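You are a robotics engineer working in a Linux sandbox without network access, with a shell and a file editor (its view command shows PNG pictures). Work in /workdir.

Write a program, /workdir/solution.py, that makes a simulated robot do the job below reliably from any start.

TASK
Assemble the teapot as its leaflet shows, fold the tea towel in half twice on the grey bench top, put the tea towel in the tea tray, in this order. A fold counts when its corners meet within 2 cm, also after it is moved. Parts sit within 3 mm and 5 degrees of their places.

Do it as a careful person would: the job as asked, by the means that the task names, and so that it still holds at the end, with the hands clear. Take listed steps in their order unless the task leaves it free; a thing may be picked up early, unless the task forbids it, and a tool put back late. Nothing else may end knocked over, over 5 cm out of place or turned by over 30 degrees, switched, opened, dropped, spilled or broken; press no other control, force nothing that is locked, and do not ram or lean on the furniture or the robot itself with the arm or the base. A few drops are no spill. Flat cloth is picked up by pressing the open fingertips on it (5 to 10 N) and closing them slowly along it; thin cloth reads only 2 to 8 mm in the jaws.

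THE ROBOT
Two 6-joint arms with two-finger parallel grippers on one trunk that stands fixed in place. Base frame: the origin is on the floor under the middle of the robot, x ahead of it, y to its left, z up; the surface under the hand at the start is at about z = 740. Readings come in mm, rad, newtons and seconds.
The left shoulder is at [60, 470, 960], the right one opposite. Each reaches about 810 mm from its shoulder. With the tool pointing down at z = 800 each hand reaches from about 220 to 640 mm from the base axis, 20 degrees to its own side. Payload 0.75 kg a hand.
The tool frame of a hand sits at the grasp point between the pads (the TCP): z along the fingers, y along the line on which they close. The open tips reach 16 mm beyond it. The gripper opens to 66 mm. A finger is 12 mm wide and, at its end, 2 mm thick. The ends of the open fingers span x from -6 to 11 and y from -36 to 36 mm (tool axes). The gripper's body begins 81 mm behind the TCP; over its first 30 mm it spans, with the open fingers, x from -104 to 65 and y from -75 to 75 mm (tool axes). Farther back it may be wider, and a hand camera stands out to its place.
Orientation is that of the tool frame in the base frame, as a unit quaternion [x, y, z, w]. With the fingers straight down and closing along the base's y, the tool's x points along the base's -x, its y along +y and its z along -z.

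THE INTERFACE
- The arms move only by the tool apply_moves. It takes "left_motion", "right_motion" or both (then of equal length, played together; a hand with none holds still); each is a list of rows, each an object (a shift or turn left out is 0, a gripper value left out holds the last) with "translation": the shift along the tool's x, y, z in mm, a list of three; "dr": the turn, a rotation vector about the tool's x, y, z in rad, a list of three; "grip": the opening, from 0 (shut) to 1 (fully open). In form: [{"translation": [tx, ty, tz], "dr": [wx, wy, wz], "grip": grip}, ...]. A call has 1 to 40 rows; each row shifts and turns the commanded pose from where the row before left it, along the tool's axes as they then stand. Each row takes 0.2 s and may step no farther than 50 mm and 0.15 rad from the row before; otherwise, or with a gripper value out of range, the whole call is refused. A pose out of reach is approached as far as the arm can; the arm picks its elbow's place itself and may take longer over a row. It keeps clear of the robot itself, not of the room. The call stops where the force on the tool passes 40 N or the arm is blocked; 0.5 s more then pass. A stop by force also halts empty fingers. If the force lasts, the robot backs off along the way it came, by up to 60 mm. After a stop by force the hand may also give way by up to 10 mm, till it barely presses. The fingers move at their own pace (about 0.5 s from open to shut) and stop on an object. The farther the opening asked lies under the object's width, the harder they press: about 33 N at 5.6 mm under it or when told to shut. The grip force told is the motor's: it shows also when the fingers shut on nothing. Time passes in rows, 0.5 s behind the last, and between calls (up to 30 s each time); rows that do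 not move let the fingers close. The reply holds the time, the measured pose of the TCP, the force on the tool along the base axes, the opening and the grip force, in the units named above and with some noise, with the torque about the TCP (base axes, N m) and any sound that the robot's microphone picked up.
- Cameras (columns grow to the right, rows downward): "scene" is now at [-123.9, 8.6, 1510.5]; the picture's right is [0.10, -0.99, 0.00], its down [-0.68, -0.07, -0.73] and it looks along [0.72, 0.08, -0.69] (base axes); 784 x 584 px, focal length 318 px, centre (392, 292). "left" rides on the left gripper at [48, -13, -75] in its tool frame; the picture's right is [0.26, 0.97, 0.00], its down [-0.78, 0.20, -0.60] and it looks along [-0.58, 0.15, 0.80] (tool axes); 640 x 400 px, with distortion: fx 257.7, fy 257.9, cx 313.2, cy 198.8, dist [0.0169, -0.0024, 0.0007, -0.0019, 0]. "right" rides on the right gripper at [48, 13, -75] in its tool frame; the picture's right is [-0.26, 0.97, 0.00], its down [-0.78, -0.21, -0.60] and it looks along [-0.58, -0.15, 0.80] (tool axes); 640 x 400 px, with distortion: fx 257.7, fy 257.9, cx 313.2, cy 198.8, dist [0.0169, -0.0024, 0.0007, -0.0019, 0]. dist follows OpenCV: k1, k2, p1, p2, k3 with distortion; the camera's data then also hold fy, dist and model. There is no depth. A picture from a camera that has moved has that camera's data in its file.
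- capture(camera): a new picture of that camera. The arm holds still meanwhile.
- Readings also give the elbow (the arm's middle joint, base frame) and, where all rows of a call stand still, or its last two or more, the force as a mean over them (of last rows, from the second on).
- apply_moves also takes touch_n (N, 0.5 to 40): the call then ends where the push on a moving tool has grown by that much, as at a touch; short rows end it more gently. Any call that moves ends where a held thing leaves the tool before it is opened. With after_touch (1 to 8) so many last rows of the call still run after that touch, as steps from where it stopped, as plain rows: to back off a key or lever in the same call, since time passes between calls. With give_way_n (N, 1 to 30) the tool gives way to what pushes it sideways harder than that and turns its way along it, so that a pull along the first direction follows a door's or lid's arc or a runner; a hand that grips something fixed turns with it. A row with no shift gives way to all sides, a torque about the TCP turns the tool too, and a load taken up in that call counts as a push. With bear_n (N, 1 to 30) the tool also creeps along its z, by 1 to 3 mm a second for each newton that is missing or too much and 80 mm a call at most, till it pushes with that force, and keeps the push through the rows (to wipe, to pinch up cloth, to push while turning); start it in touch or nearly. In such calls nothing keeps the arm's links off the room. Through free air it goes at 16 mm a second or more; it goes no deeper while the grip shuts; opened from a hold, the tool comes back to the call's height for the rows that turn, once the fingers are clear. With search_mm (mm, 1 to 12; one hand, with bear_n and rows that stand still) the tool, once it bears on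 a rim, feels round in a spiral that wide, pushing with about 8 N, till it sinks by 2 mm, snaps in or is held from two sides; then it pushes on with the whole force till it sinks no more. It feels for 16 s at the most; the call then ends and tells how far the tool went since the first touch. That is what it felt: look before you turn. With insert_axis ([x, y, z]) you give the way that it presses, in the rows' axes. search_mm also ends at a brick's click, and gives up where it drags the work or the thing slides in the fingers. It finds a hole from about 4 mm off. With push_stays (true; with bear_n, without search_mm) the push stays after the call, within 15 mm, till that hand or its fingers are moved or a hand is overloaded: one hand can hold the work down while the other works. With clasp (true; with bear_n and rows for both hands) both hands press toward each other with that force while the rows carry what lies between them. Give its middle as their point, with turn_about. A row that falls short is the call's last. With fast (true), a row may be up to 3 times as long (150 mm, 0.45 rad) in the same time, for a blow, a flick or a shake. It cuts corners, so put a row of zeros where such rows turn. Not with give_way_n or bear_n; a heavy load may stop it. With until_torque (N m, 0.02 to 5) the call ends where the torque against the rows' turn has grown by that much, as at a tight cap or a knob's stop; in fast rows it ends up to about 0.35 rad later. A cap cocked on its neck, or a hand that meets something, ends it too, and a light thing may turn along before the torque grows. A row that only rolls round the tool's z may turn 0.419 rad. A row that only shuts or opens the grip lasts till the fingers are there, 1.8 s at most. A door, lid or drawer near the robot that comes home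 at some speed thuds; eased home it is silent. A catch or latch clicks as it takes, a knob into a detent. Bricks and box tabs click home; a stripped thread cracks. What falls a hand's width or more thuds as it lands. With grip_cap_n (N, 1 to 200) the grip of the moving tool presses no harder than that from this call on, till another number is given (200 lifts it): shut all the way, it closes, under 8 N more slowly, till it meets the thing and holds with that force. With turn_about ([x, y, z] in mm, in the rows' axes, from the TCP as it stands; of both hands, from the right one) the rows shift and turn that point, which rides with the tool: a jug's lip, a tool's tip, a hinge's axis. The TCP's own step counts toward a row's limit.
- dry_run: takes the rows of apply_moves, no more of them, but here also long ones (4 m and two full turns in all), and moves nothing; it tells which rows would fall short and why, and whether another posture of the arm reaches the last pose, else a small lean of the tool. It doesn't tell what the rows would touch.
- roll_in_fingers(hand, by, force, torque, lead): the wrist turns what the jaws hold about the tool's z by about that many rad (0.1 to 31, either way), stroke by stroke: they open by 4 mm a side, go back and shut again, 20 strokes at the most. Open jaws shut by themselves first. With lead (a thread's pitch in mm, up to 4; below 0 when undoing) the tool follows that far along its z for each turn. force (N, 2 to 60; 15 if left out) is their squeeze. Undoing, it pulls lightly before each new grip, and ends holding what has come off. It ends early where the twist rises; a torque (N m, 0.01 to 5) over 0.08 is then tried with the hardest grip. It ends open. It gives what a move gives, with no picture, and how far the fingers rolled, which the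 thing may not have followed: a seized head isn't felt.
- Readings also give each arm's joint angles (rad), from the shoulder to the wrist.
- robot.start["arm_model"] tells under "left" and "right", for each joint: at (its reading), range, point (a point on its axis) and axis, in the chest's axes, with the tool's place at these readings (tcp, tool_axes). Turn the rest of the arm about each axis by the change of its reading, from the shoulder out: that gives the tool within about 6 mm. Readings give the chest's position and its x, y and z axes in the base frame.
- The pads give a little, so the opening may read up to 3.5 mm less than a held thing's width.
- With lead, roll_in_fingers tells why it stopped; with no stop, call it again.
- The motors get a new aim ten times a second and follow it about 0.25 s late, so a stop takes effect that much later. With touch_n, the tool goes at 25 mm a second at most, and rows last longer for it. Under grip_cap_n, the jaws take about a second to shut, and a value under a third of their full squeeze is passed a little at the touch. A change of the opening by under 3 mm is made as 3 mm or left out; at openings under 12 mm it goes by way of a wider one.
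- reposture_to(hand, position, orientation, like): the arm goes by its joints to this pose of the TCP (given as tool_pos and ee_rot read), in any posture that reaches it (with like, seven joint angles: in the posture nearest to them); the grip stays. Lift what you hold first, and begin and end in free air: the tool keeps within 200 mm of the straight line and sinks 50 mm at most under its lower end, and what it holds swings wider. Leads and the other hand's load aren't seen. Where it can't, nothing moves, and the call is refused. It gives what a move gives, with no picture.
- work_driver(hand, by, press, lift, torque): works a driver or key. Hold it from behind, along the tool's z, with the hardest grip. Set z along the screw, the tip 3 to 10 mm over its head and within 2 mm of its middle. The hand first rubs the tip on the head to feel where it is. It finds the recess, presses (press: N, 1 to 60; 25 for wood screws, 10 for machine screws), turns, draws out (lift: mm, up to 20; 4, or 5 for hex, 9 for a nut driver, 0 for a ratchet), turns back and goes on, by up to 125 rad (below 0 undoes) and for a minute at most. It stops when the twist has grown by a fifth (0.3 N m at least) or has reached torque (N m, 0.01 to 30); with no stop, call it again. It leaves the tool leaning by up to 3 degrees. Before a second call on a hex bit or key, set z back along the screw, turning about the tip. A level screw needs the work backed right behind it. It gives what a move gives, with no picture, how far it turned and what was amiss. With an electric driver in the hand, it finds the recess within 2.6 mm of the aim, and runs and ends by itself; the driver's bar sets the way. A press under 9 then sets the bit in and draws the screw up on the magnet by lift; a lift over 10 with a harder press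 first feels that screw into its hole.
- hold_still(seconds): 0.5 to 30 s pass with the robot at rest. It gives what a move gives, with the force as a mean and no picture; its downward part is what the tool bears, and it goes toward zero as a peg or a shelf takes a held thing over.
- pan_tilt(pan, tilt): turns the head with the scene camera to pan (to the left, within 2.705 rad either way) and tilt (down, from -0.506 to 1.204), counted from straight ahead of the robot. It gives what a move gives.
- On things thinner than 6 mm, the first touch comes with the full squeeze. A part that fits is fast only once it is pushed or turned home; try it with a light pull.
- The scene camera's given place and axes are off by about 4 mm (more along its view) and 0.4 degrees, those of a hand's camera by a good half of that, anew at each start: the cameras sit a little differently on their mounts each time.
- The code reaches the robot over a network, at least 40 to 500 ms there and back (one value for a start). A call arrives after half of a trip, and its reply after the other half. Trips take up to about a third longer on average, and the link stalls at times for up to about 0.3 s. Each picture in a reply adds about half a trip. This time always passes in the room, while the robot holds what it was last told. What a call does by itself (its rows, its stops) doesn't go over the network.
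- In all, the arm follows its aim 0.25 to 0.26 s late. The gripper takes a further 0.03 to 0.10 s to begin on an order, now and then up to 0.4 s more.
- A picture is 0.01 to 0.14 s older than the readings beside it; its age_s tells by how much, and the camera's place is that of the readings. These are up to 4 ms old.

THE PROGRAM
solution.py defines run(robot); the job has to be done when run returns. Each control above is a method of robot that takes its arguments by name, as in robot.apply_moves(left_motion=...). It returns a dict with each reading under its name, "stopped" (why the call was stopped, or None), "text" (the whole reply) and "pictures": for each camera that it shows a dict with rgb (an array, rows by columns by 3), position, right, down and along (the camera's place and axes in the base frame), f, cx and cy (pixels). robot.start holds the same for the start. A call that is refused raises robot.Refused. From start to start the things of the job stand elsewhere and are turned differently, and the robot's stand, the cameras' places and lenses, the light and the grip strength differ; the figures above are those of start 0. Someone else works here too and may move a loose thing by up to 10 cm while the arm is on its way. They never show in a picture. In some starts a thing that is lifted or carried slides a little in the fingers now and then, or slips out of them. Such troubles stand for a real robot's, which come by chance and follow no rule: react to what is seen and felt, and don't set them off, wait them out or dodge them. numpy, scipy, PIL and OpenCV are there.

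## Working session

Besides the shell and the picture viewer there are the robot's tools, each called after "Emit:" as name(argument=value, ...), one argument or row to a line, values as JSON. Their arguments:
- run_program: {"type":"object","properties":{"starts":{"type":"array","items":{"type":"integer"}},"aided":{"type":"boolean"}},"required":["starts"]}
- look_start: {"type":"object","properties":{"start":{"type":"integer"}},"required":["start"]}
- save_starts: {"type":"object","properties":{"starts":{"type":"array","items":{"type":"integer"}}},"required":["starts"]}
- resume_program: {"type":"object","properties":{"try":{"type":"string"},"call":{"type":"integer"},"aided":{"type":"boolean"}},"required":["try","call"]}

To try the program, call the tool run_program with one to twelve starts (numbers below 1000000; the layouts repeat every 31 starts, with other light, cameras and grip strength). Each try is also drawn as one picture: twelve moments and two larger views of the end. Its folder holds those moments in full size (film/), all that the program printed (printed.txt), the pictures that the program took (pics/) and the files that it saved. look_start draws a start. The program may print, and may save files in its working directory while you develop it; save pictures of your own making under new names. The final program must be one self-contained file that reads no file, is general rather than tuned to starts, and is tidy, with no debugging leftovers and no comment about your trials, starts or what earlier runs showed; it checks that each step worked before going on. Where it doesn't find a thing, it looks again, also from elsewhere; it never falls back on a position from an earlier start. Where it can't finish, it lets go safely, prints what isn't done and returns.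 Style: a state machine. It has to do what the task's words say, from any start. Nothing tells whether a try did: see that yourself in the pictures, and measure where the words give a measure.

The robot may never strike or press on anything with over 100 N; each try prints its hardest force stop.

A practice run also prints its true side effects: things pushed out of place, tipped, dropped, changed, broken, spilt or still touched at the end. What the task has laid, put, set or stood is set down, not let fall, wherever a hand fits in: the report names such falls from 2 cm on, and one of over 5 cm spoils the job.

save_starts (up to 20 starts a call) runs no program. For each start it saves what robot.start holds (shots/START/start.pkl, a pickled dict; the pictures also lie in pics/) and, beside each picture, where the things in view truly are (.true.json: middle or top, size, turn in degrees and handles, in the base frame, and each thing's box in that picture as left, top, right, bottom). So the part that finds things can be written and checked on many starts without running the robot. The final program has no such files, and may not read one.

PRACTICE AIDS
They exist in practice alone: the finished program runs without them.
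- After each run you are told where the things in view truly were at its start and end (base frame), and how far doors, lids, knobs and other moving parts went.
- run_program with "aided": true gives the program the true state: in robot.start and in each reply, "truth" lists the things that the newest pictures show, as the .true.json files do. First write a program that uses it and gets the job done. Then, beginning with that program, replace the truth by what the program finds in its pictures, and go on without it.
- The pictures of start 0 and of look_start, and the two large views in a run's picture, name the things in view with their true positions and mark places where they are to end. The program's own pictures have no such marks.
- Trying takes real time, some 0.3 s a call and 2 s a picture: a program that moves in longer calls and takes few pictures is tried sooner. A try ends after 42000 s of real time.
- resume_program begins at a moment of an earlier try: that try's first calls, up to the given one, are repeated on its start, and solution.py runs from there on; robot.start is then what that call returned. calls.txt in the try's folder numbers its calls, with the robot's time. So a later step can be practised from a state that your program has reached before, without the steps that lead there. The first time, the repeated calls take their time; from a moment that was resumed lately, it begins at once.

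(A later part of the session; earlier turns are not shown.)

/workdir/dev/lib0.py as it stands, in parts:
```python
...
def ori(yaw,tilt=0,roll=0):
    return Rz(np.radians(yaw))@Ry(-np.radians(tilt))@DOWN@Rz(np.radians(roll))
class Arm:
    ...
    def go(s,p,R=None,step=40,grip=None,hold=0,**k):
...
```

View /workdir/pics/a.png

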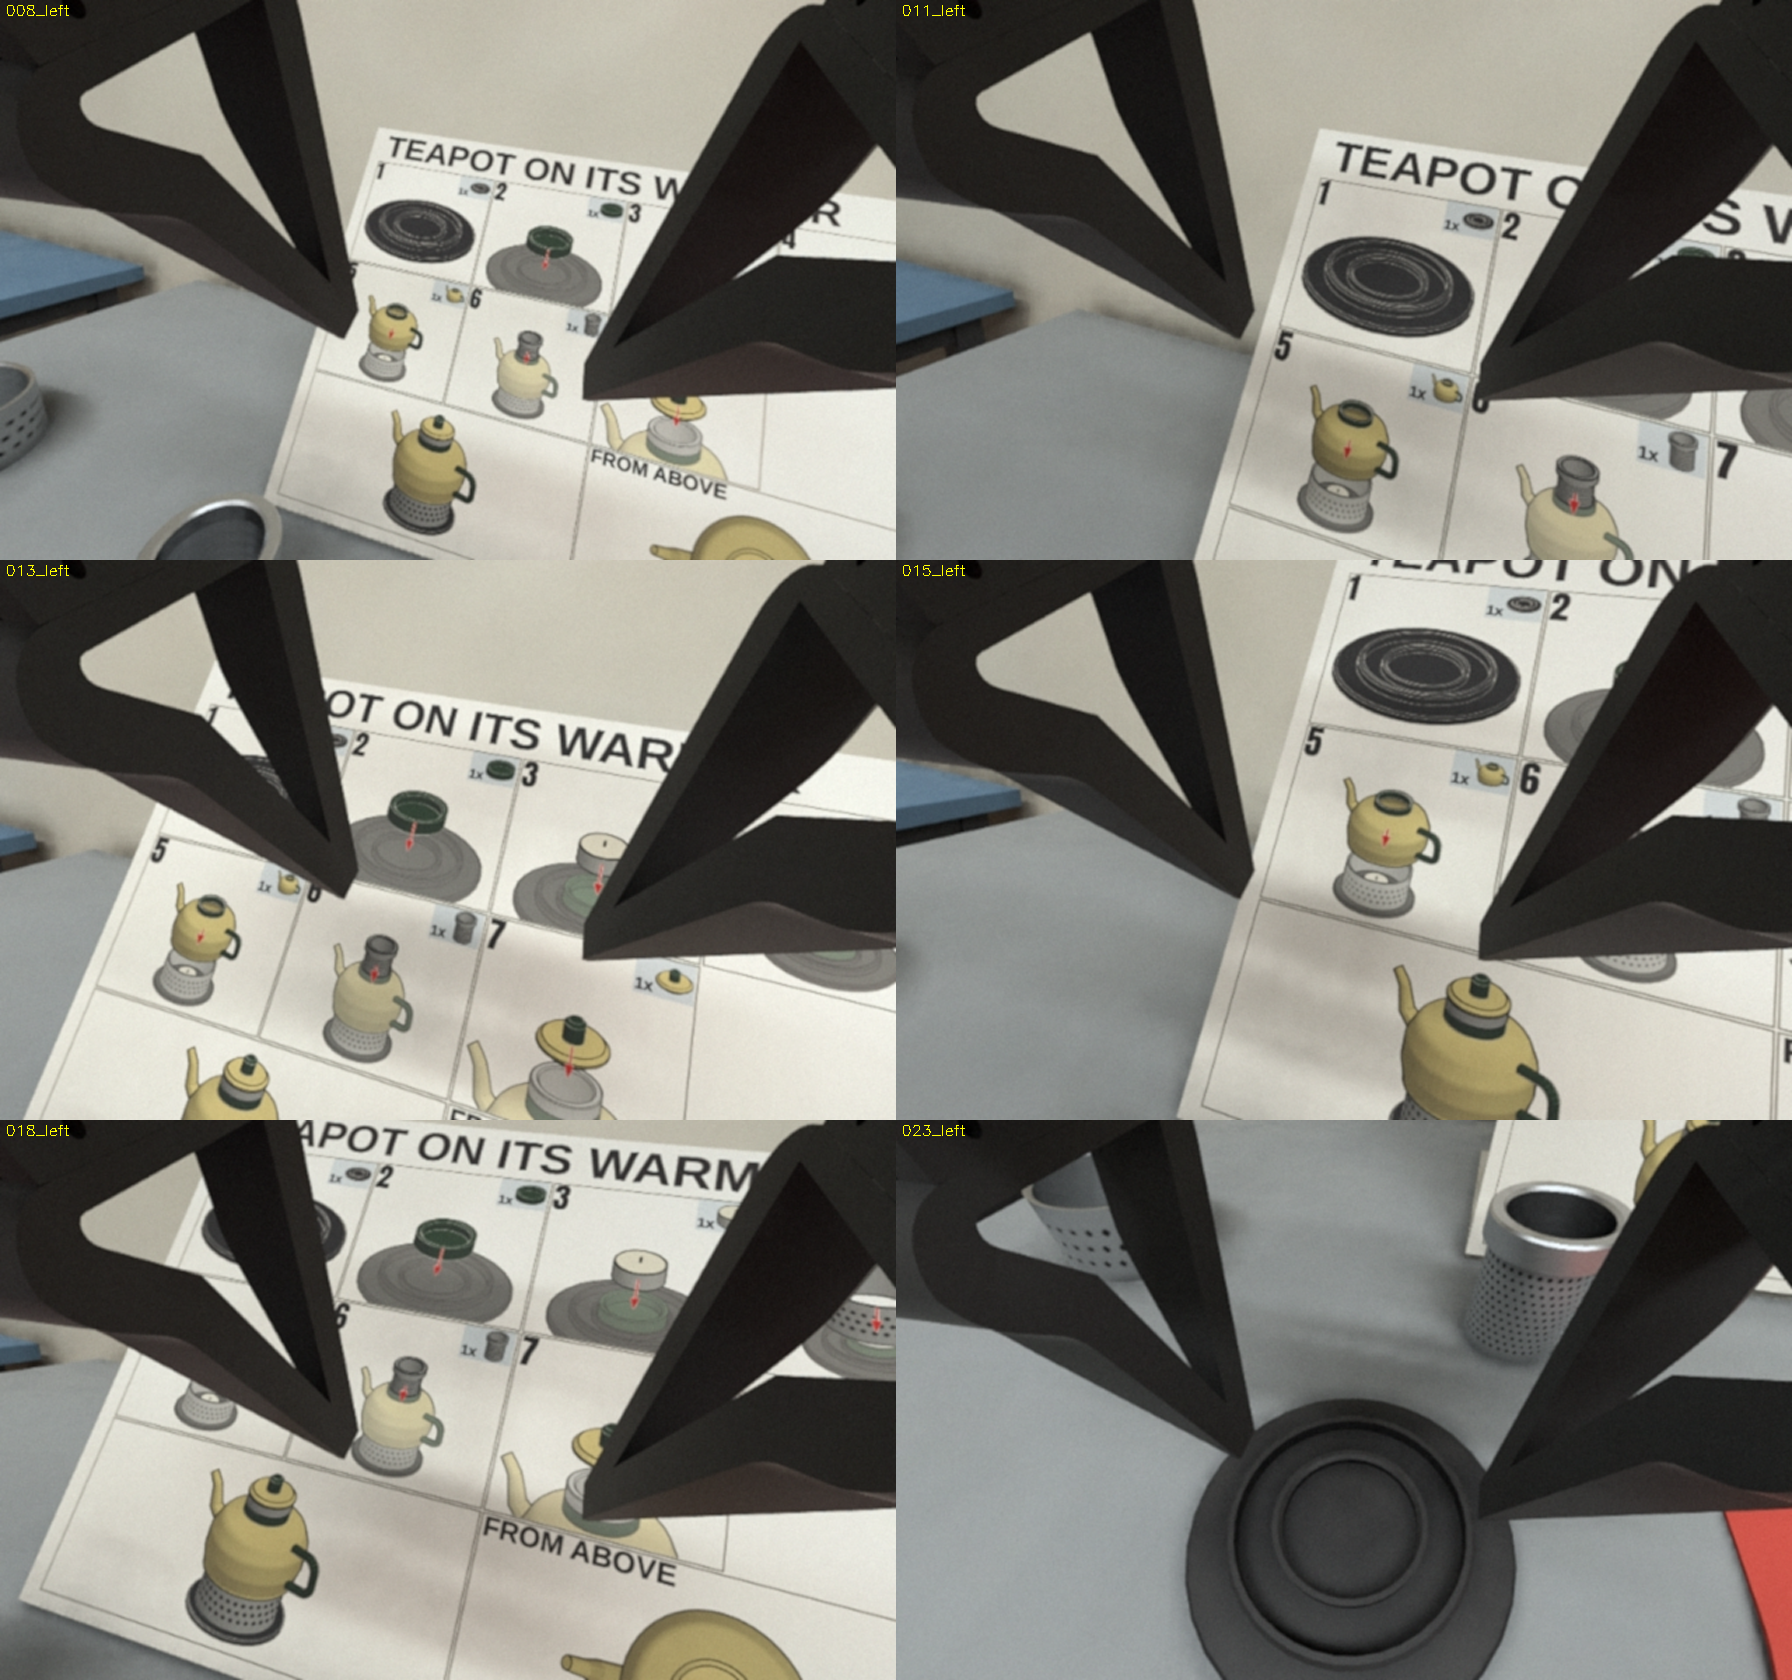

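View /workdir/pics/b.png

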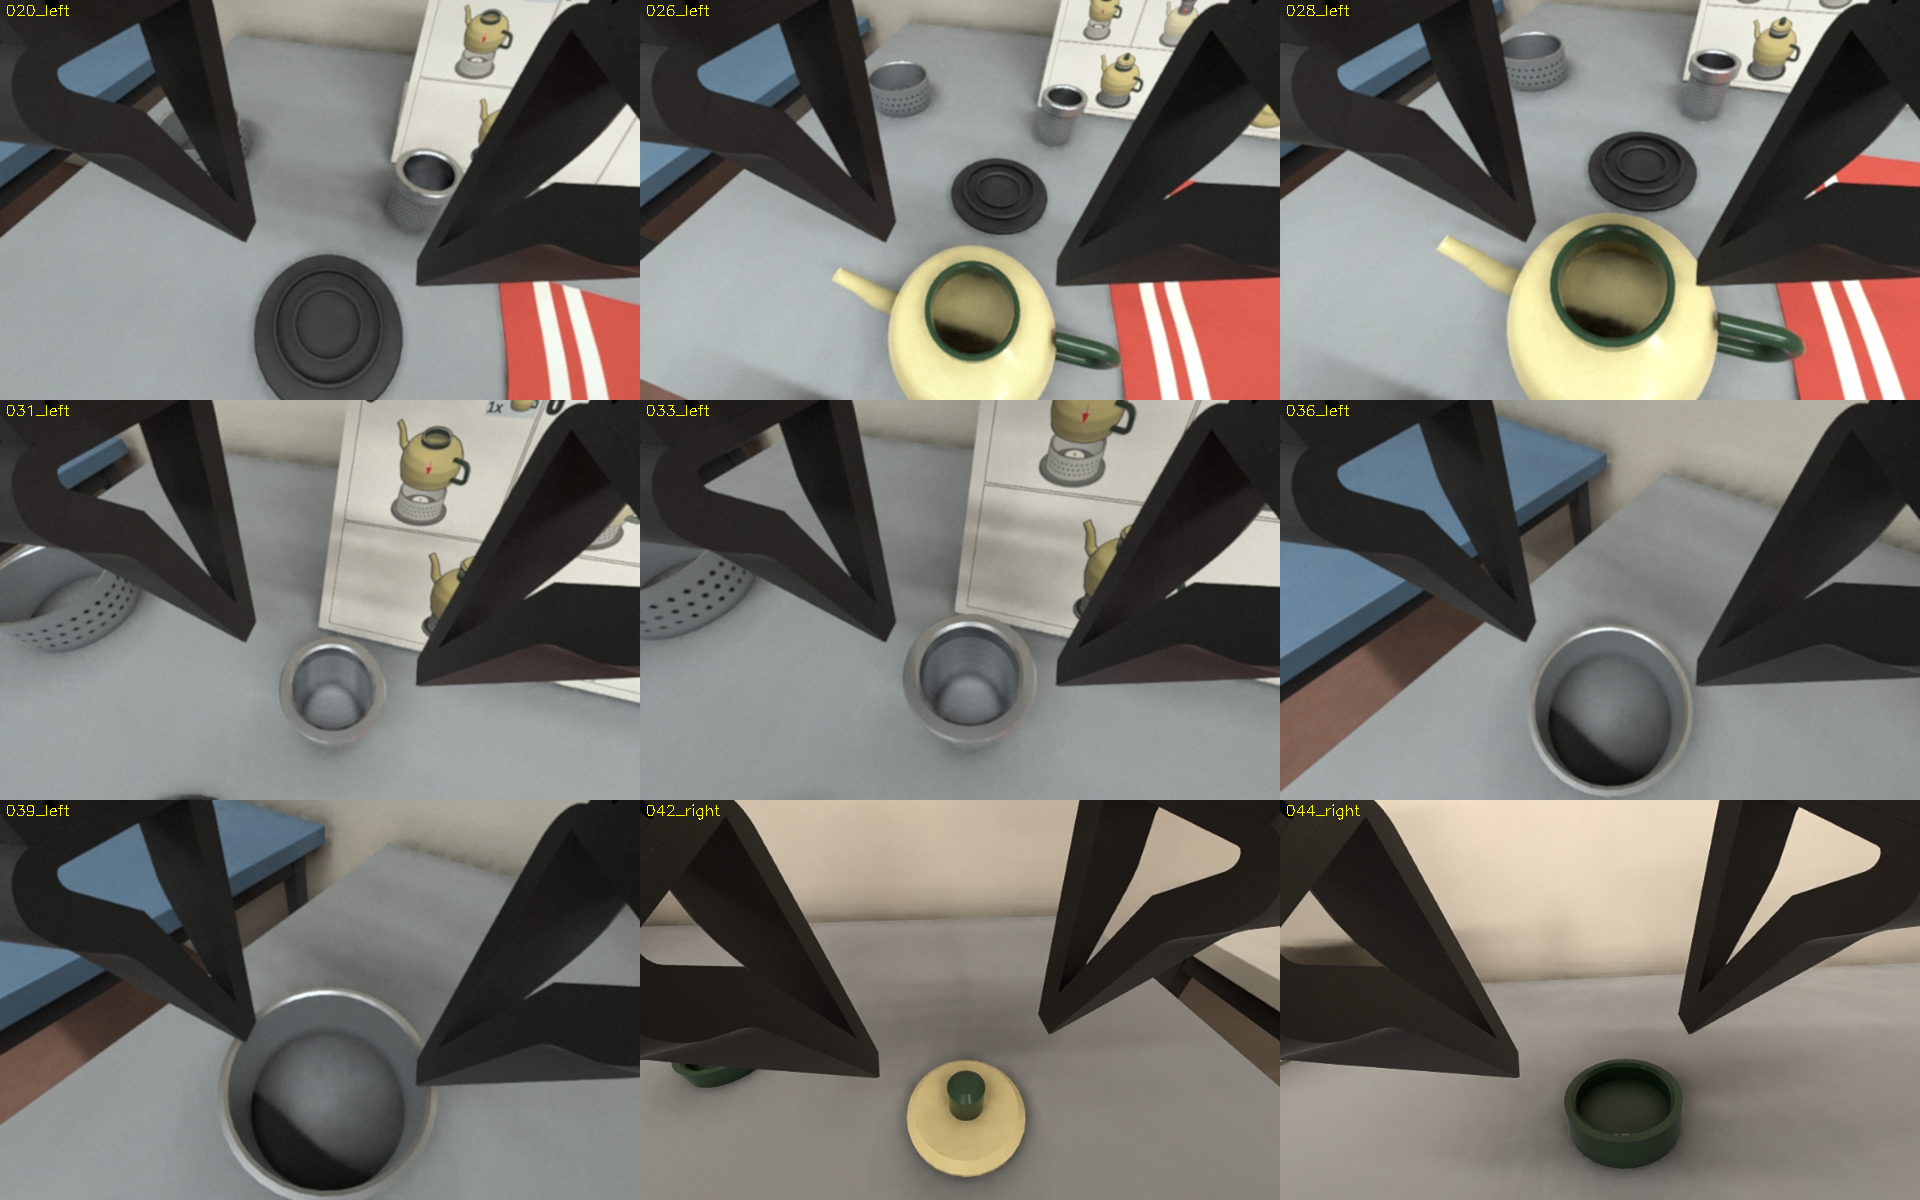

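```bash
cd /workdir; cat > dev/cam.py <<'E'
import numpy as np, cv2, pickle
from scipy.spatial.transform import Rotation as Rot
class Cam:
    def __init__(s,p):
        s.rgb=p['rgb'];s.p=np.array(p['position'],float)
        M=np.column_stack([p['right'],p['down'],p['along']]);u,_,v=np.linalg.svd(M);s.R=u@v
        s.f=np.array([p['f'],p.get('fy',p['f'])]);s.c=np.array([p['cx'],p['cy']]);s.d=np.array(p.get('dist',np.zeros(5)),float)
    def projc(s,Q):
        z=np.maximum(Q[...,2],1e-3);x=Q[...,0]/z;y=Q[...,1]/z
        r2=np.minimum(x*x+y*y,4);k1,k2,p1,p2,k3=s.d
        g=1+k1*r2+k2*r2*r2
        return np.stack([x*g+2*p1*x*y+p2*(r2+2*x*x),y*g+p1*(r2+2*y*y)+2*p2*x*y],-1)*s.f+s.c
    def proj(s,P): return s.projc((np.asarray(P)-s.p)@s.R)
    def rayc(s,uv):
        K=np.array([[s.f[0],0,s.c[0]],[0,s.f[1],s.c[1]],[0,0,1]])
        q=cv2.undistortPoints(np.asarray(uv,float).reshape(-1,1,2),K,s.d).reshape(-1,2)
        return np.column_stack([q,np.ones(len(q))])
    def onz(s,uv,z):
        r=s.rayc(uv)@s.R.T
        return s.p+r*((z-s.p[2])/r[:,2:])
def circ(c,r,z,n=60):
    a=np.linspace(0,2*np.pi,n,endpoint=False)
    return np.column_stack([c[0]+r*np.cos(a),c[1]+r*np.sin(a),np.full(n,z)])
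E
cat > dev/ov.py <<'E'
import sys;sys.path.insert(0,'dev')
from cam import *
import json
log=pickle.load(open('runs/004_start1/log.pkl','rb'))
T=json.load(open('shots/1/pics/000_scene.true.json'))['things']
ims=[]
for r in log[7:]:
    n,p=list(r['pictures'].items())[0]
    if n=='scene':continue
    c=Cam(p);im=c.rgb[...,::-1].copy()
    for t in T:
        if 'foot_top_z' in t:
            rr=t['size'][1]/2
            if 'enamel' in t['name']: rr=29
            for z in t['foot_top_z']:
                for u in c.proj(circ(t['centre'],rr,z)):
                    if abs(u).max()<2000: cv2.circle(im,(int(u[0]+.5),int(u[1]+.5)),1,(0,0,255) if z>741 else (255,0,0),-1)
    ims.append(im[::-1,::-1])
ims=[ims[i] for i in (0,1,3,5,7,8)]
cv2.imwrite('pics/a.png',np.vstack([np.hstack(ims[i:i+3]) for i in (0,3)]))
print(log[0].keys())
E
python3 dev/ov.py
```

```text
dict_keys(['stopped', 'text', 'taken', 'truth', 'pictures'])
```

View /workdir/pics/a.png

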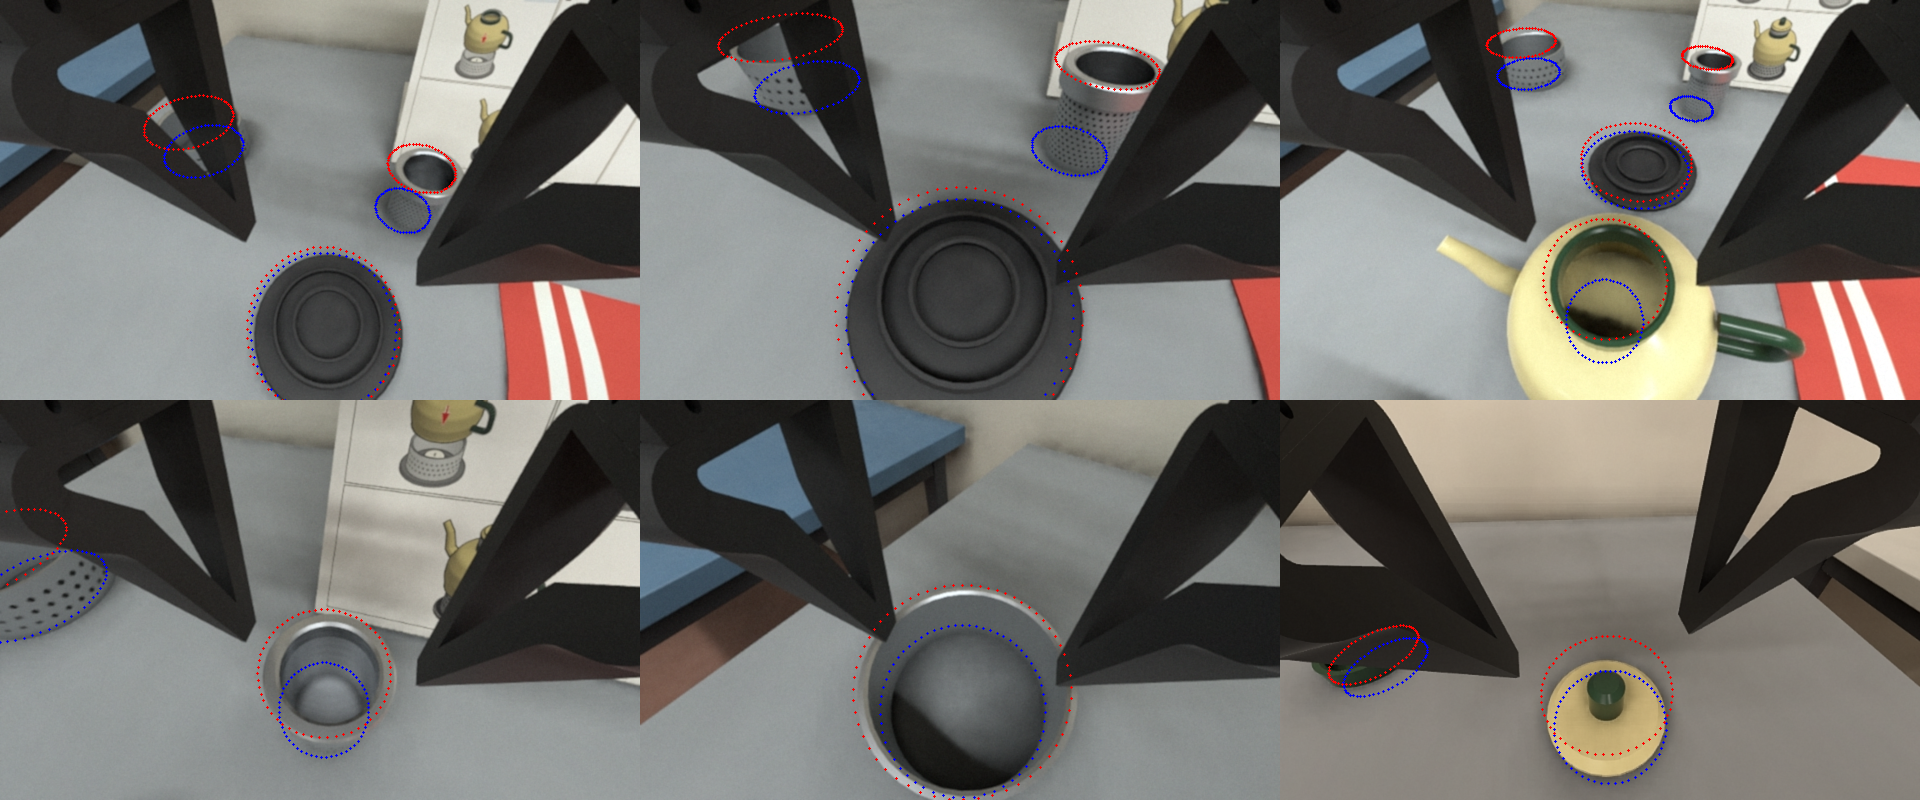

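```bash
cd /workdir; cat dev/lib0.py | grep -v "^        print(s.side" > solution.py; cat >> solution.py <<'E'
SH={'left':np.array([60,470.]),'right':np.array([60,-470.])}
def run(robot):
    L=Arm(robot,'left');R=Arm(robot,'right')
    T={t['name']:t for t in robot.start['truth']}
    log=[]
    def cap(a,tag=''):
        r=robot.capture(camera=a.side);log.append(dict(tag=tag,side=a.side,pic=r['pictures'][a.side],read={k:v for k,v in a.last.items() if k not in('text','truth')},truth=r['truth'],cmd=(a.p,a.R)))
    def az(a,p): d=np.array(p[:2])-SH[a.side];return np.degrees(np.arctan2(d[1],d[0]))
    def at(a,P,dist,tilt,roll=0,dy=0,tag='',dz=0):
        Rm=ori(az(a,P)+dy,tilt,roll);p=np.array(P,float)-Rm[:,2]*dist+[0,0,dz]
        w=p-200*Rm[:,2]-[*SH[a.side],960]
        if np.linalg.norm(w)>595 or np.linalg.norm(w[:2])<180: print('skip',tag);return
        r=a.go(p,Rm,hold=3,step=30)
        if r['stopped']: print(tag,r['stopped'])
        cap(a,tag)
    def up(a): a.go([*a.p[:2],930])
    C=lambda n:np.array(T[n]['centre'])
    top=lambda n:np.array([*T[n]['centre'][:2],T[n]['foot_top_z'][1]])
    # fingers
    for a,p in((L,[420,600,1060]),(R,[420,-350,1060])):
        a.go(p,ori(0,60),hold=2)
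        for g in (1,.75,.5,.25,.05,0,1):
            a.go(a.p,grip=g,hold=2);cap(a,'grip')
        a.go([p[0],p[1],980],ori(0,10))
    b=C('teapot warmer base')
    for d,t,ro,dy in[(200,0,0,0),(150,0,0,0),(100,0,0,0),(50,0,0,0),(100,0,0,0),(150,0,0,0),(200,0,0,0),(200,0,45,0),(200,0,90,0),(200,0,135,0),(200,0,45,0),(200,0,0,0),(200,0,-45,0),(200,0,-90,0),(200,0,-135,0),(200,0,0,0),(200,-15,0,0),(200,0,0,0),(200,15,0,0),(200,30,0,0),(200,15,0,0),(200,20,0,40),(200,20,0,-40),(120,15,0,0),(60,15,0,0),(50,30,0,0),(50,40,0,0)]:
        at(L,b,d,t,ro,dy,'base')
    up(L)
    for n in('tea strainer','warmer ring','enamel teapot'):
        for d,t,ro,dz in[(130,5,0,0),(40,5,0,0),(50,30,0,0),(80,50,0,-10),(100,60,0,-20)]:
            if n=='enamel teapot':
                at(L,top(n),d+10,min(t,30),ro,0,n)
                if t==30:break
            else: at(L,top(n),d,t,ro,0,n,dz)
        up(L)
    tp=top('enamel teapot')
    at(L,tp,100,0,0,0,'enamel teapot')
    at(L,tp+[100,-30,0],60,0,-90,0,'enamel teapot')
    at(L,tp+[110,-30,0],20,0,-160,0,'enamel teapot')
    at(L,tp+[125,-40,0],-55,0,-160,0,'enamel teapot')
    at(L,tp+[125,-40,0],-50,-25,-160,0,'enamel teapot')
    L.go([*L.p[:2],930]);L.go(L.p,ori(0,0,-80));L.go(L.p,ori(0,0,0))
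    for n in('teapot lid','candle dish','tealight'):
        if C(n)[1]>0: continue
        for d,t,ro,dz in[(150,35,0,0),(60,20,0,0),(50,40,0,15),(70,55,0,10)]:
            at(R,top(n),d,t,ro,0,n,dz)
        up(R)
    r=robot.capture(camera='scene')
    pickle.dump(dict(log=log,scene=r,start=robot.start),open('log.pkl','wb'))
E
```

```text
(no output)
```

Emit:
run_program(
  starts=[0,1,2,9],
  aided=true,
)

```text
start 0: the program ran to its end; ended at 196 s after 144 calls; force stops 1, the hardest at 54 N; side effects: none; picture: runs/005_start0/film.png
truly, at the start (base frame, mm): teapot warmer base middle [519.0, 439.0, 746.0], turned -9.0 degrees; candle dish middle [668.0, -109.0, 746.0], turned -111.0 degrees; tealight middle [694.0, -316.0, 748.0], turned 129.0 degrees; warmer ring middle [609.0, 590.0, 762.0], turned -161.0 degrees; enamel teapot middle [327.0, 484.0, 786.0], turned -103.0 degrees; tea strainer middle [490.0, 689.0, 773.0], turned -99.0 degrees; teapot lid middle [632.0, 94.0, 756.0], turned 110.0 degrees; tea towel middle [435.0, 151.0, 741.0], its own corners [[286.0, -54.0, 742.0], [568.0, -56.0, 741.0], [577.0, 347.0, 741.0], [295.0, 349.0, 744.0]], 100% lying open; grey bench top top [600.0, 150.0, 740.0], turned -90.0 degrees; tray top [435.0, -213.0, 746.0], turned -91.0 degrees
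truly, at the end (base frame, mm): teapot warmer base middle [519.0, 439.0, 746.0], turned -9.0 degrees; candle dish middle [668.0, -109.0, 746.0], turned -111.0 degrees; tealight middle [694.0, -316.0, 748.0], turned 129.0 degrees; warmer ring middle [615.0, 593.0, 762.0], turned -161.0 degrees; enamel teapot middle [282.0, 414.0, 786.0], turned -83.0 degrees; tea strainer middle [490.0, 689.0, 773.0], turned -99.0 degrees; teapot lid middle [632.0, 94.0, 756.0], turned 110.0 degrees; tea towel middle [435.0, 151.0, 741.0], its own corners [[286.0, -54.0, 742.0], [568.0, -56.0, 741.0], [577.0, 347.0, 741.0], [295.0, 349.0, 744.0]], 100% lying open; grey bench top top [600.0, 150.0, 740.0], turned -90.0 degrees; tray top [435.0, -213.0, 746.0], turned -91.0 degrees; tea tray middle [435.0, -213.0, 749.0], turned -91.0 degrees; teapot leaflet middle [791.0, 439.0, 873.0], turned -92.0 degrees
enamel teapot stopped in row 3 (left hand): the force on the tool passed its limit at 54 N (the readings are from after the stop); the commanded pose is now the measured one
skip enamel teapot
skip candle dish

start 1: the program ran to its end; ended at 182 s after 153 calls; force stops 0; side effects: none; picture: runs/005_start1/film.png
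truly, at the start (base frame, mm): teapot warmer base middle [440.0, 484.0, 746.0], turned 91.0 degrees; candle dish middle [704.0, -196.0, 746.0], turned 91.0 degrees; tealight middle [575.0, -112.0, 748.0], turned -114.0 degrees; warmer ring middle [598.0, 688.0, 762.0], turned -119.0 degrees; enamel teapot middle [276.0, 475.0, 786.0], turned -88.0 degrees; tea strainer middle [570.0, 430.0, 773.0], turned 113.0 degrees; teapot lid middle [651.0, -344.0, 756.0], turned 175.0 degrees; tea towel middle [385.0, 151.0, 741.0], its own corners [[236.0, -54.0, 742.0], [518.0, -56.0, 741.0], [527.0, 347.0, 741.0], [245.0, 349.0, 744.0]], 100% lying open; grey bench top top [550.0, 150.0, 740.0], turned -90.0 degrees; tray top [362.0, -237.0, 746.0], turned -95.0 degrees
truly, at the end (base frame, mm): teapot warmer base middle [440.0, 484.0, 746.0], turned 91.0 degrees; candle dish middle [704.0, -196.0, 746.0], turned 91.0 degrees; tealight middle [575.0, -112.0, 748.0], turned -114.0 degrees; warmer ring middle [598.0, 688.0, 762.0], turned -119.0 degrees; enamel teapot middle [277.0, 476.0, 786.0], turned -84.0 degrees; tea strainer middle [570.0, 430.0, 773.0], turned 113.0 degrees; teapot lid middle [651.0, -344.0, 756.0], turned 175.0 degrees; tea towel middle [385.0, 151.0, 741.0], its own corners [[236.0, -54.0, 742.0], [518.0, -56.0, 741.0], [527.0, 347.0, 741.0], [245.0, 349.0, 744.0]], 100% lying open; grey bench top top [550.0, 150.0, 740.0], turned -90.0 degrees; tray top [362.0, -237.0, 746.0], turned -95.0 degrees; tea tray middle [362.0, -237.0, 749.0], turned -95.0 degrees; teapot leaflet middle [736.0, 253.0, 873.0], turned -89.0 degrees
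warmer ring stopped in row 2 (left hand): the arm was blocked (forearm on something outside); the commanded pose is now the measured one
skip enamel teapot
skip candle dish

start 2: the program ran to its end; ended at 228 s after 140 calls; force stops 0; side effects: none; picture: runs/005_start2/film.png
truly, at the start (base frame, mm): teapot warmer base middle [484.0, 341.0, 746.0], turned -87.0 degrees; candle dish middle [630.0, 104.0, 746.0], turned -5.0 degrees; tealight middle [766.0, -421.0, 748.0], turned 40.0 degrees; warmer ring middle [597.0, 519.0, 762.0], turned -150.0 degrees; enamel teapot middle [317.0, 376.0, 786.0], turned -82.0 degrees; tea strainer middle [444.0, 470.0, 773.0], turned -109.0 degrees; teapot lid middle [704.0, -249.0, 756.0], turned 31.0 degrees; tea towel middle [386.0, 44.0, 741.0], its own corners [[237.0, -160.0, 741.0], [518.0, -163.0, 741.0], [528.0, 239.0, 741.0], [247.0, 242.0, 744.0]], 100% lying open; grey bench top top [600.0, 50.0, 740.0], turned -90.0 degrees; tray top [397.0, -298.0, 746.0], turned -93.0 degrees
truly, at the end (base frame, mm): teapot warmer base middle [484.0, 341.0, 746.0], turned -87.0 degrees; candle dish middle [630.0, 104.0, 746.0], turned -5.0 degrees; tealight middle [766.0, -421.0, 748.0], turned 40.0 degrees; warmer ring middle [597.0, 519.0, 762.0], turned -150.0 degrees; enamel teapot middle [315.0, 377.0, 786.0], turned -82.0 degrees; tea strainer middle [444.0, 470.0, 773.0], turned -109.0 degrees; teapot lid middle [704.0, -249.0, 756.0], turned 31.0 degrees; tea towel middle [386.0, 44.0, 741.0], its own corners [[237.0, -160.0, 741.0], [518.0, -163.0, 741.0], [528.0, 239.0, 741.0], [247.0, 242.0, 744.0]], 100% lying open; grey bench top top [600.0, 50.0, 740.0], turned -90.0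 degrees; tray top [397.0, -298.0, 746.0], turned -93.0 degrees; tea tray middle [397.0, -298.0, 749.0], turned -93.0 degrees; teapot leaflet middle [846.0, 235.0, 873.0], turned -95.0 degrees
skip tea strainer
skip tea strainer
skip enamel teapot
skip tealight

start 9: the program ran to its end; ended at 202 s after 151 calls; force stops 1, the hardest at 40 N; side effects: none; picture: runs/005_start9/film.png
truly, at the start (base frame, mm): teapot warmer base middle [526.0, 275.0, 746.0], turned -172.0 degrees; candle dish middle [643.0, -465.0, 746.0], turned -85.0 degrees; tealight middle [607.0, -210.0, 748.0], turned 31.0 degrees; warmer ring middle [685.0, 412.0, 762.0], turned 33.0 degrees; enamel teapot middle [358.0, 295.0, 786.0], turned -101.0 degrees; tea strainer middle [504.0, 442.0, 773.0], turned -16.0 degrees; teapot lid middle [631.0, -320.0, 756.0], turned 115.0 degrees; tea towel middle [413.0, -59.0, 741.0], its own corners [[260.0, -260.0, 741.0], [541.0, -269.0, 741.0], [559.0, 133.0, 741.0], [278.0, 142.0, 744.0]], 100% lying open; grey bench top top [600.0, -50.0, 740.0], turned -90.0 degrees; tray top [384.0, -427.0, 746.0], turned -96.0 degrees; tea tray middle [384.0, -427.0, 749.0], turned -96.0 degrees
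truly, at the end (base frame, mm): teapot warmer base middle [526.0, 275.0, 746.0], turned -172.0 degrees; candle dish middle [643.0, -465.0, 746.0], turned -85.0 degrees; tealight middle [607.0, -210.0, 748.0], turned 31.0 degrees; warmer ring middle [706.0, 409.0, 762.0], turned 34.0 degrees; enamel teapot middle [358.0, 295.0, 786.0], turned -101.0 degrees; tea strainer middle [504.0, 442.0, 773.0], turned -16.0 degrees; teapot lid middle [631.0, -320.0, 756.0], turned 115.0 degrees; tea towel middle [413.0, -59.0, 741.0], its own corners [[260.0, -260.0, 741.0], [541.0, -269.0, 741.0], [559.0, 133.0, 741.0], [278.0, 142.0, 744.0]], 100% lying open; grey bench top top [600.0, -50.0, 740.0], turned -90.0 degrees; tray top [384.0, -427.0, 746.0], turned -96.0 degrees; tea tray middle [384.0, -427.0, 749.0], turned -96.0 degrees; teapot leaflet middle [770.0, 92.0, 873.0], turned -90.0 degrees
skip base
skip warmer ring
skip warmer ring
warmer ring stopped in row 10 (left hand): the force on the tool passed its limit at 40 N (the readings are from after the stop); the commanded pose is now the measured one
```

```bash
ls /workdir/runs
```

```text
002_start1
004_start1
005_start0
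005_start1
005_start2
005_start9
```

```bash
cd /workdir; cat > dev/sheet.py <<'E'
import sys,pickle,cv2,numpy as np
d=pickle.load(open(sys.argv[1],'rb'))['log']
idx=eval(sys.argv[2]);cols=int(sys.argv[3]);sc=float(sys.argv[4])
ims=[]
for i in idx:
    if i>=len(d):break
    im=cv2.resize(d[i]['pic']['rgb'][::-1,::-1,::-1],None,fx=sc,fy=sc,interpolation=cv2.INTER_AREA if sc<1 else cv2.INTER_CUBIC)
    cv2.putText(im,str(i),(5,15),0,0.5,(0,255,255),1);ims.append(im)
while len(ims)%cols: ims.append(ims[0]*0)
cv2.imwrite('pics/a.png',np.vstack([np.hstack(ims[i:i+cols]) for i in range(0,len(ims),cols)]))
E
python3 dev/sheet.py runs/005_start1/log.pkl "[0,2,5,7,9,12,21,22,23,27,30,33]+list(range(38,70))" 6 0.45; python3 -c "
import pickle,cv2,numpy as np
for s in (0,1,2,9):
    d=pickle.load(open(f'runs/005_start{s}/log.pkl','rb'))['log']
    for i in (0,7):
        g=d[i]['pic']['rgb'].mean(2).astype('f4');m=np.hypot(cv2.Sobel(g,-1,1,0),cv2.Sobel(g,-1,0,1))/8
        print(s,i,np.percentile(m,99.7)/np.percentile(g,90),np.median(m),[e['read'][e['side']+'_gripper_width'] for e in d[i:i+7]])
"
```

```text
0 0 0.3570657 1.2261618 [66.0, 49.9, 32.9, 17.1, 4.0, 0.0, 66.0]
0 7 0.33990765 0.6373778 [66.0, 49.9, 32.9, 17.1, 4.0, 0.0, 66.0]
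1 0 0.29885614 0.96646106 [66.1, 49.9, 33.1, 17.1, 4.1, 0.0, 65.8]
1 7 0.36081487 0.5068967 [66.1, 49.9, 33.1, 17.1, 4.1, 0.0, 65.8]
2 0 0.27945483 1.4743162 [66.0, 50.2, 33.0, 17.2, 4.0, 0.0, 65.7]
2 7 0.38486448 0.8917 [66.0, 50.2, 33.0, 17.2, 4.0, 0.0, 65.7]
9 0 0.31969145 1.125773 [66.0, 50.1, 33.0, 17.0, 4.0, 0.0, 65.8]
9 7 0.27278736 0.7168598 [66.0, 50.1, 33.0, 17.0, 4.0, 0.0, 66.0]
```

View /workdir/pics/a.png

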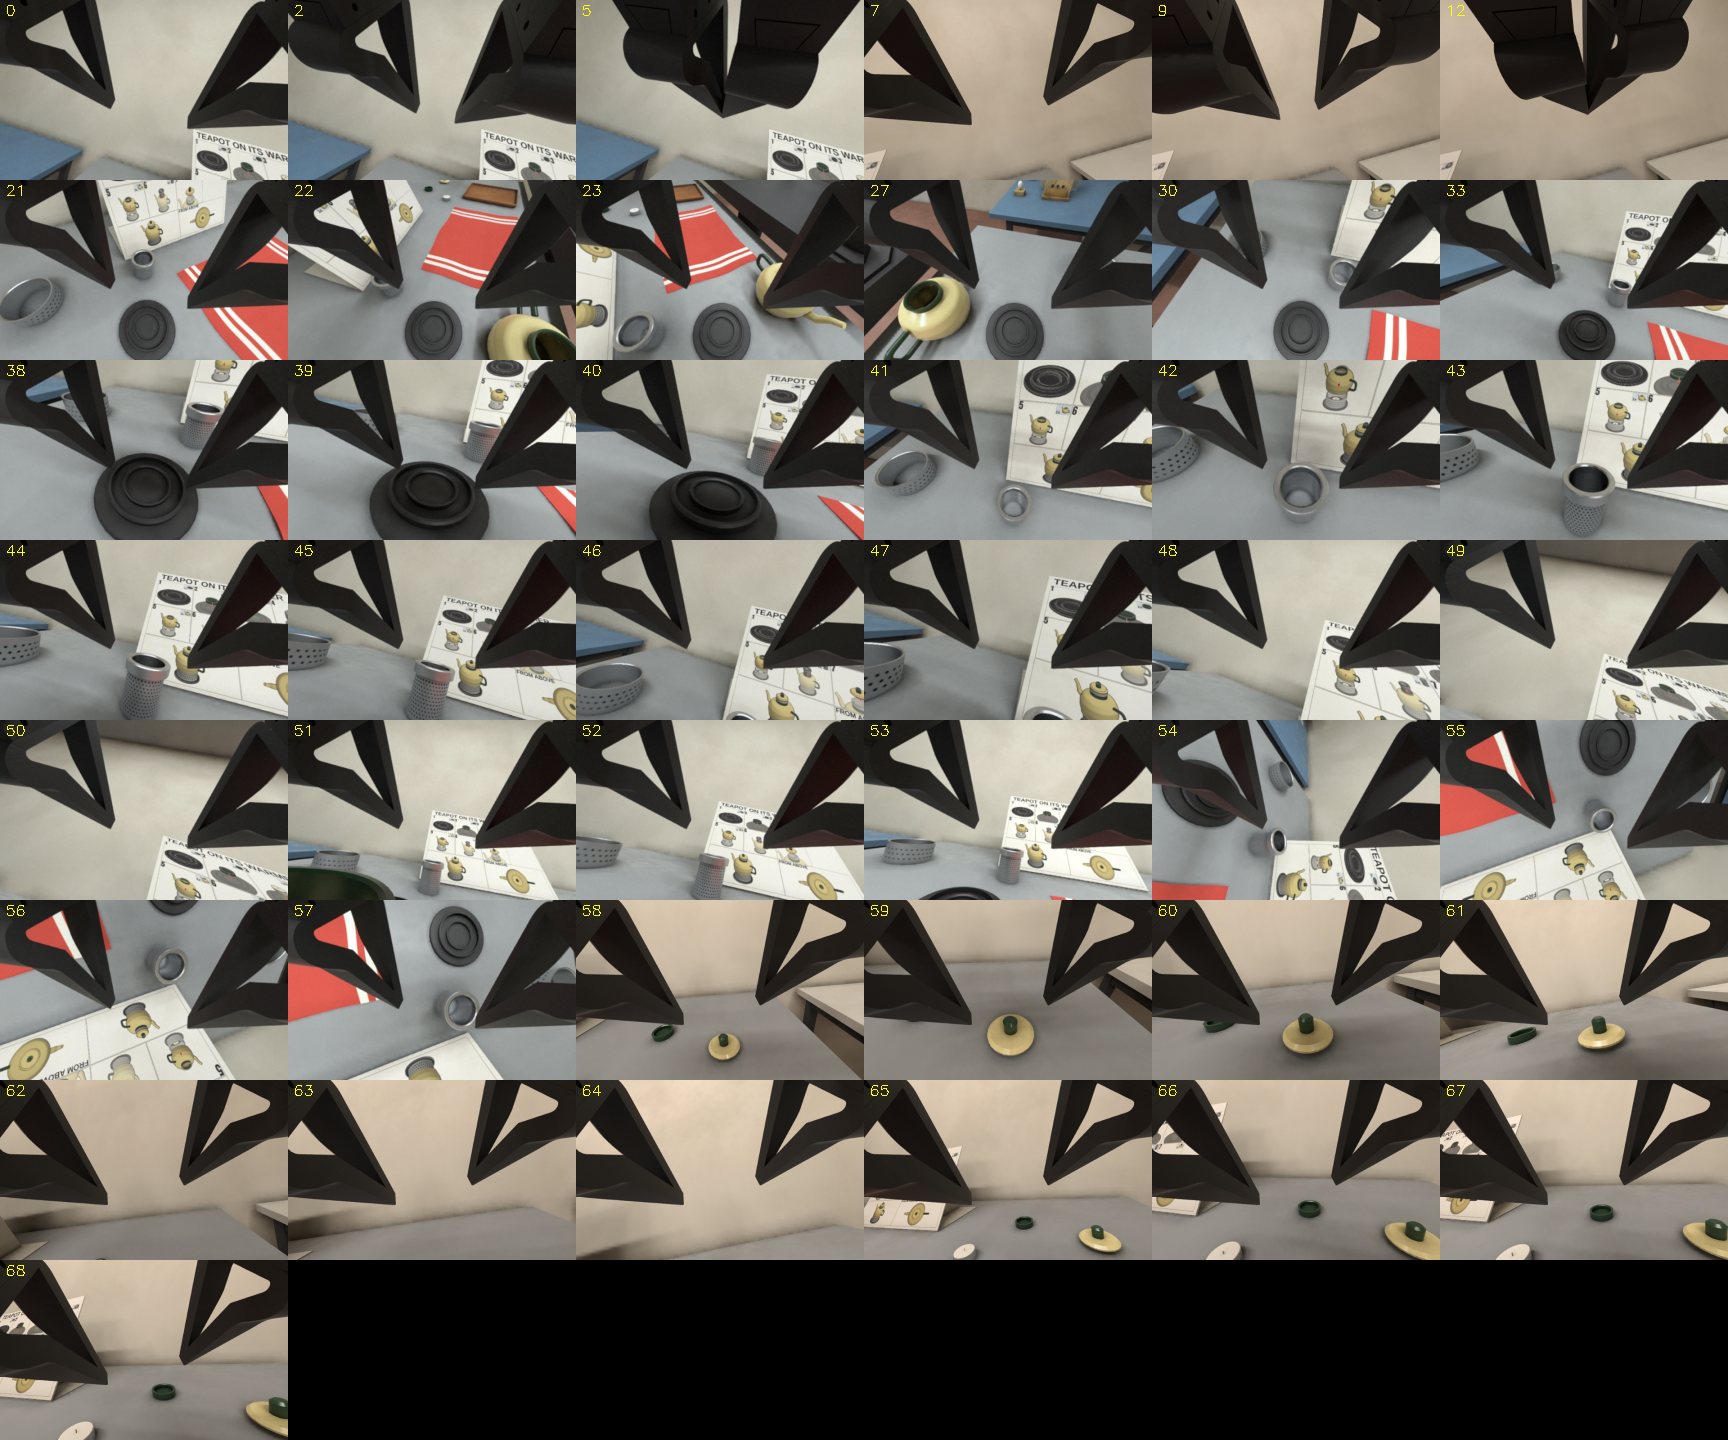

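```bash
cd /workdir; cat runs/005_start1/printed.txt; python3 -c "
import pickle,numpy as np
from scipy.spatial.transform import Rotation as Rot
np.set_printoptions(precision=1,suppress=True,linewidth=200)
for s in (0,1,2,9):
    d=pickle.load(open(f'runs/005_start{s}/log.pkl','rb'))['log']
    bad=[]
    for i,e in enumerate(d):
        r=e['read'];n=e['side']
        er=np.array(r[n+'_tool_pos'])-e['cmd'][0];ea=np.degrees((Rot.from_quat(r[n+'_ee_rot'])*Rot.from_matrix(e['cmd'][1]).inv()).as_rotvec())
        if np.linalg.norm(er)>30 or np.linalg.norm(ea)>5: bad.append(i)
        if s==1 and (14<=i<=22 or 58<=i<64): print(i,e['tag'],e['cmd'][0],er,ea,r[n+'_joint angles'],r['stopped'],r[n+'_elbow'])
    print(s,bad,[(i,e['tag'][-5:]) for i,e in enumerate(d) if i>40 and i not in bad])
"; tail -25 runs/005_start1/calls.txt | head -14
```

```text
warmer ring stopped in row 2 (left hand): the arm was blocked (forearm on something outside); the commanded pose is now the measured one
skip enamel teapot
skip candle dish
0 [46, 47, 48, 49, 50, 51, 52, 53, 54, 55, 56, 57] [(41, 'ainer'), (42, 'ainer'), (43, 'ainer'), (44, 'ainer'), (45, 'ainer'), (58, ' dish'), (59, ' dish'), (60, ' dish'), (61, 'light'), (62, 'light'), (63, 'light'), (64, 'light')]
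14 base [440. 484. 946.] [-1.3 -1.2 -0.4] [-0.2  0.1 -0.3] [-0.035, 0.131, 0.0, 1.796, 0.003, 1.218, -0.005] None [158.0, 473.0, 1250.0]
15 base [440. 484. 896.] [ 1.8 -1.4  4. ] [-0.2 -0.2 -0.2] [-0.035, 0.199, 0.0, 1.868, 0.003, 1.072, -0.005] None [177.0, 474.1, 1242.1]
16 base [440. 484. 846.] [ 2.1 -1.2  4.2] [-0.2 -0.2 -0.2] [-0.035, 0.288, 0.0, 1.93, 0.003, 0.92, -0.005] None [201.9, 475.2, 1231.0]
17 base [440. 484. 796.] [ 3.1 -1.2  4.4] [-0.2 -0.2 -0.2] [-0.035, 0.398, 0.0, 1.962, 0.005, 0.775, -0.005] None [230.9, 475.9, 1213.0]
18 base [440. 484. 846.] [-3.7 -1.5 -8.1] [-0.3  1.4 -0.3] [-0.035, 0.312, 0.0, 1.943, 0.005, 0.913, -0.005] None [209.0, 475.1, 1226.9]
19 base [440. 484. 896.] [-3.7 -1.4 -8.8] [-0.3  1.4 -0.3] [-0.035, 0.22, 0.0, 1.887, 0.005, 1.061, -0.005] None [183.1, 473.9, 1239.9]
20 base [440. 484. 946.] [-2.  -1.3 -8.7] [-0.3  1.4 -0.3] [-0.035, 0.152, 0.0, 1.798, 0.005, 1.218, -0.005] None [163.9, 473.9, 1248.0]
21 base [440. 484. 946.] [-2.1 -1.5 -6.9] [-0.3  1.1  0.2] [-0.035, 0.147, 0.0, 1.796, 0.005, 1.218, -0.782] None [162.9, 474.0, 1247.8]
22 base [440. 484. 946.] [-2.1 -1.5 -6.9] [-0.3  1.1  0.2] [-0.035, 0.147, 0.0, 1.796, 0.005, 1.218, -1.569] None [162.9, 474.0, 1247.8]
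58 teapot lid [ 566.9 -361.9  894.9] [-6.  -1.4 -1.7] [-0.8  0.6  0.3] [0.213, 0.321, 0.0, 1.843, -0.026, 0.38, 0.016] None [208.1, -437.9, 1226.2]
59 teapot lid [ 630.9 -348.3  828.4] [-3.  -0.6 -1.7] [-0.9 -0.   0.4] [0.215, 0.723, 0.0, 1.299, -0.021, 0.775, 0.007] None [298.0, -417.9, 1145.1]
60 teapot lid [ 619.6 -350.7  825.3] [ -3.4  -1.4 -12.4] [-0.9  1.5  0.5] [0.211, 0.616, 0.0, 1.688, -0.03, 0.169, 0.016] None [277.0, -423.9, 1169.9]
61 teapot lid [ 594.9 -356.   822.2] [ -2.1  -2.6 -11.1] [-1.   1.5  0.2] [0.206, 0.581, 0.0, 1.962, 0.005, -0.333, -0.019] None [269.9, -426.0, 1178.1]
62 candle dish [ 624.8 -229.7  875.9] [ -30.1 -120.2   46.2] [  4.8 -17.8  -9.6] [0.222, 0.321, 0.0, 1.913, 0.133, -0.023, -0.152] None [206.9, -437.0, 1225.9]
63 candle dish [ 674.4 -208.6  806.3] [  -8.  -123.2   67.7] [  4.7 -17.3  -9.6] [0.225, 0.613, 0.0, 1.648, 0.016, -0.131, -0.033] None [276.1, -421.0, 1171.0]
1 [46, 47, 48, 49, 50, 51, 52, 53, 54, 55, 56, 57, 62, 63, 64, 65, 66, 67, 68] [(41, 'ainer'), (42, 'ainer'), (43, 'ainer'), (44, 'ainer'), (45, 'ainer'), (58, 't lid'), (59, 't lid'), (60, 't lid'), (61, 't lid')]
2 [] [(41, 'ainer'), (42, 'ainer'), (43, 'ainer'), (44, ' ring'), (45, ' ring'), (46, ' ring'), (47, ' ring'), (48, ' ring'), (49, 'eapot'), (50, 'eapot'), (51, 'eapot'), (52, 'eapot'), (53, 'eapot'), (54, 'eapot'), (55, 'eapot'), (56, 't lid'), (57, 't lid'), (58, 't lid'), (59, 't lid'), (60, 'light'), (61, 'light'), (62, 'light')]
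9 [43, 44, 45, 46, 47, 48, 49, 50, 51, 52, 53, 54, 55] [(41, 'ainer'), (42, 'ainer'), (56, 't lid'), (57, 't lid'), (58, 't lid'), (59, 't lid'), (60, ' dish'), (61, ' dish'), (62, ' dish'), (63, ' dish'), (64, 'light'), (65, 'light'), (66, 'light'), (67, 'light')]
129 157.3 s capture
130 159.4 s apply_moves
131 159.6 s capture
132 161.5 s apply_moves
133 161.7 s capture
134 163.7 s apply_moves
135 163.8 s capture
136 165.2 s apply_moves
137 166.2 s apply_moves
138 166.3 s capture
139 168.3 s apply_moves
140 168.4 s capture
141 170.4 s apply_moves
142 170.5 s capture
```

```bash
cd /workdir; python3 dev/sheet.py runs/005_start2/log.pkl "[46,48,50,52,54,55,59,61,62]" 3 1
```

```text
(no output)
```

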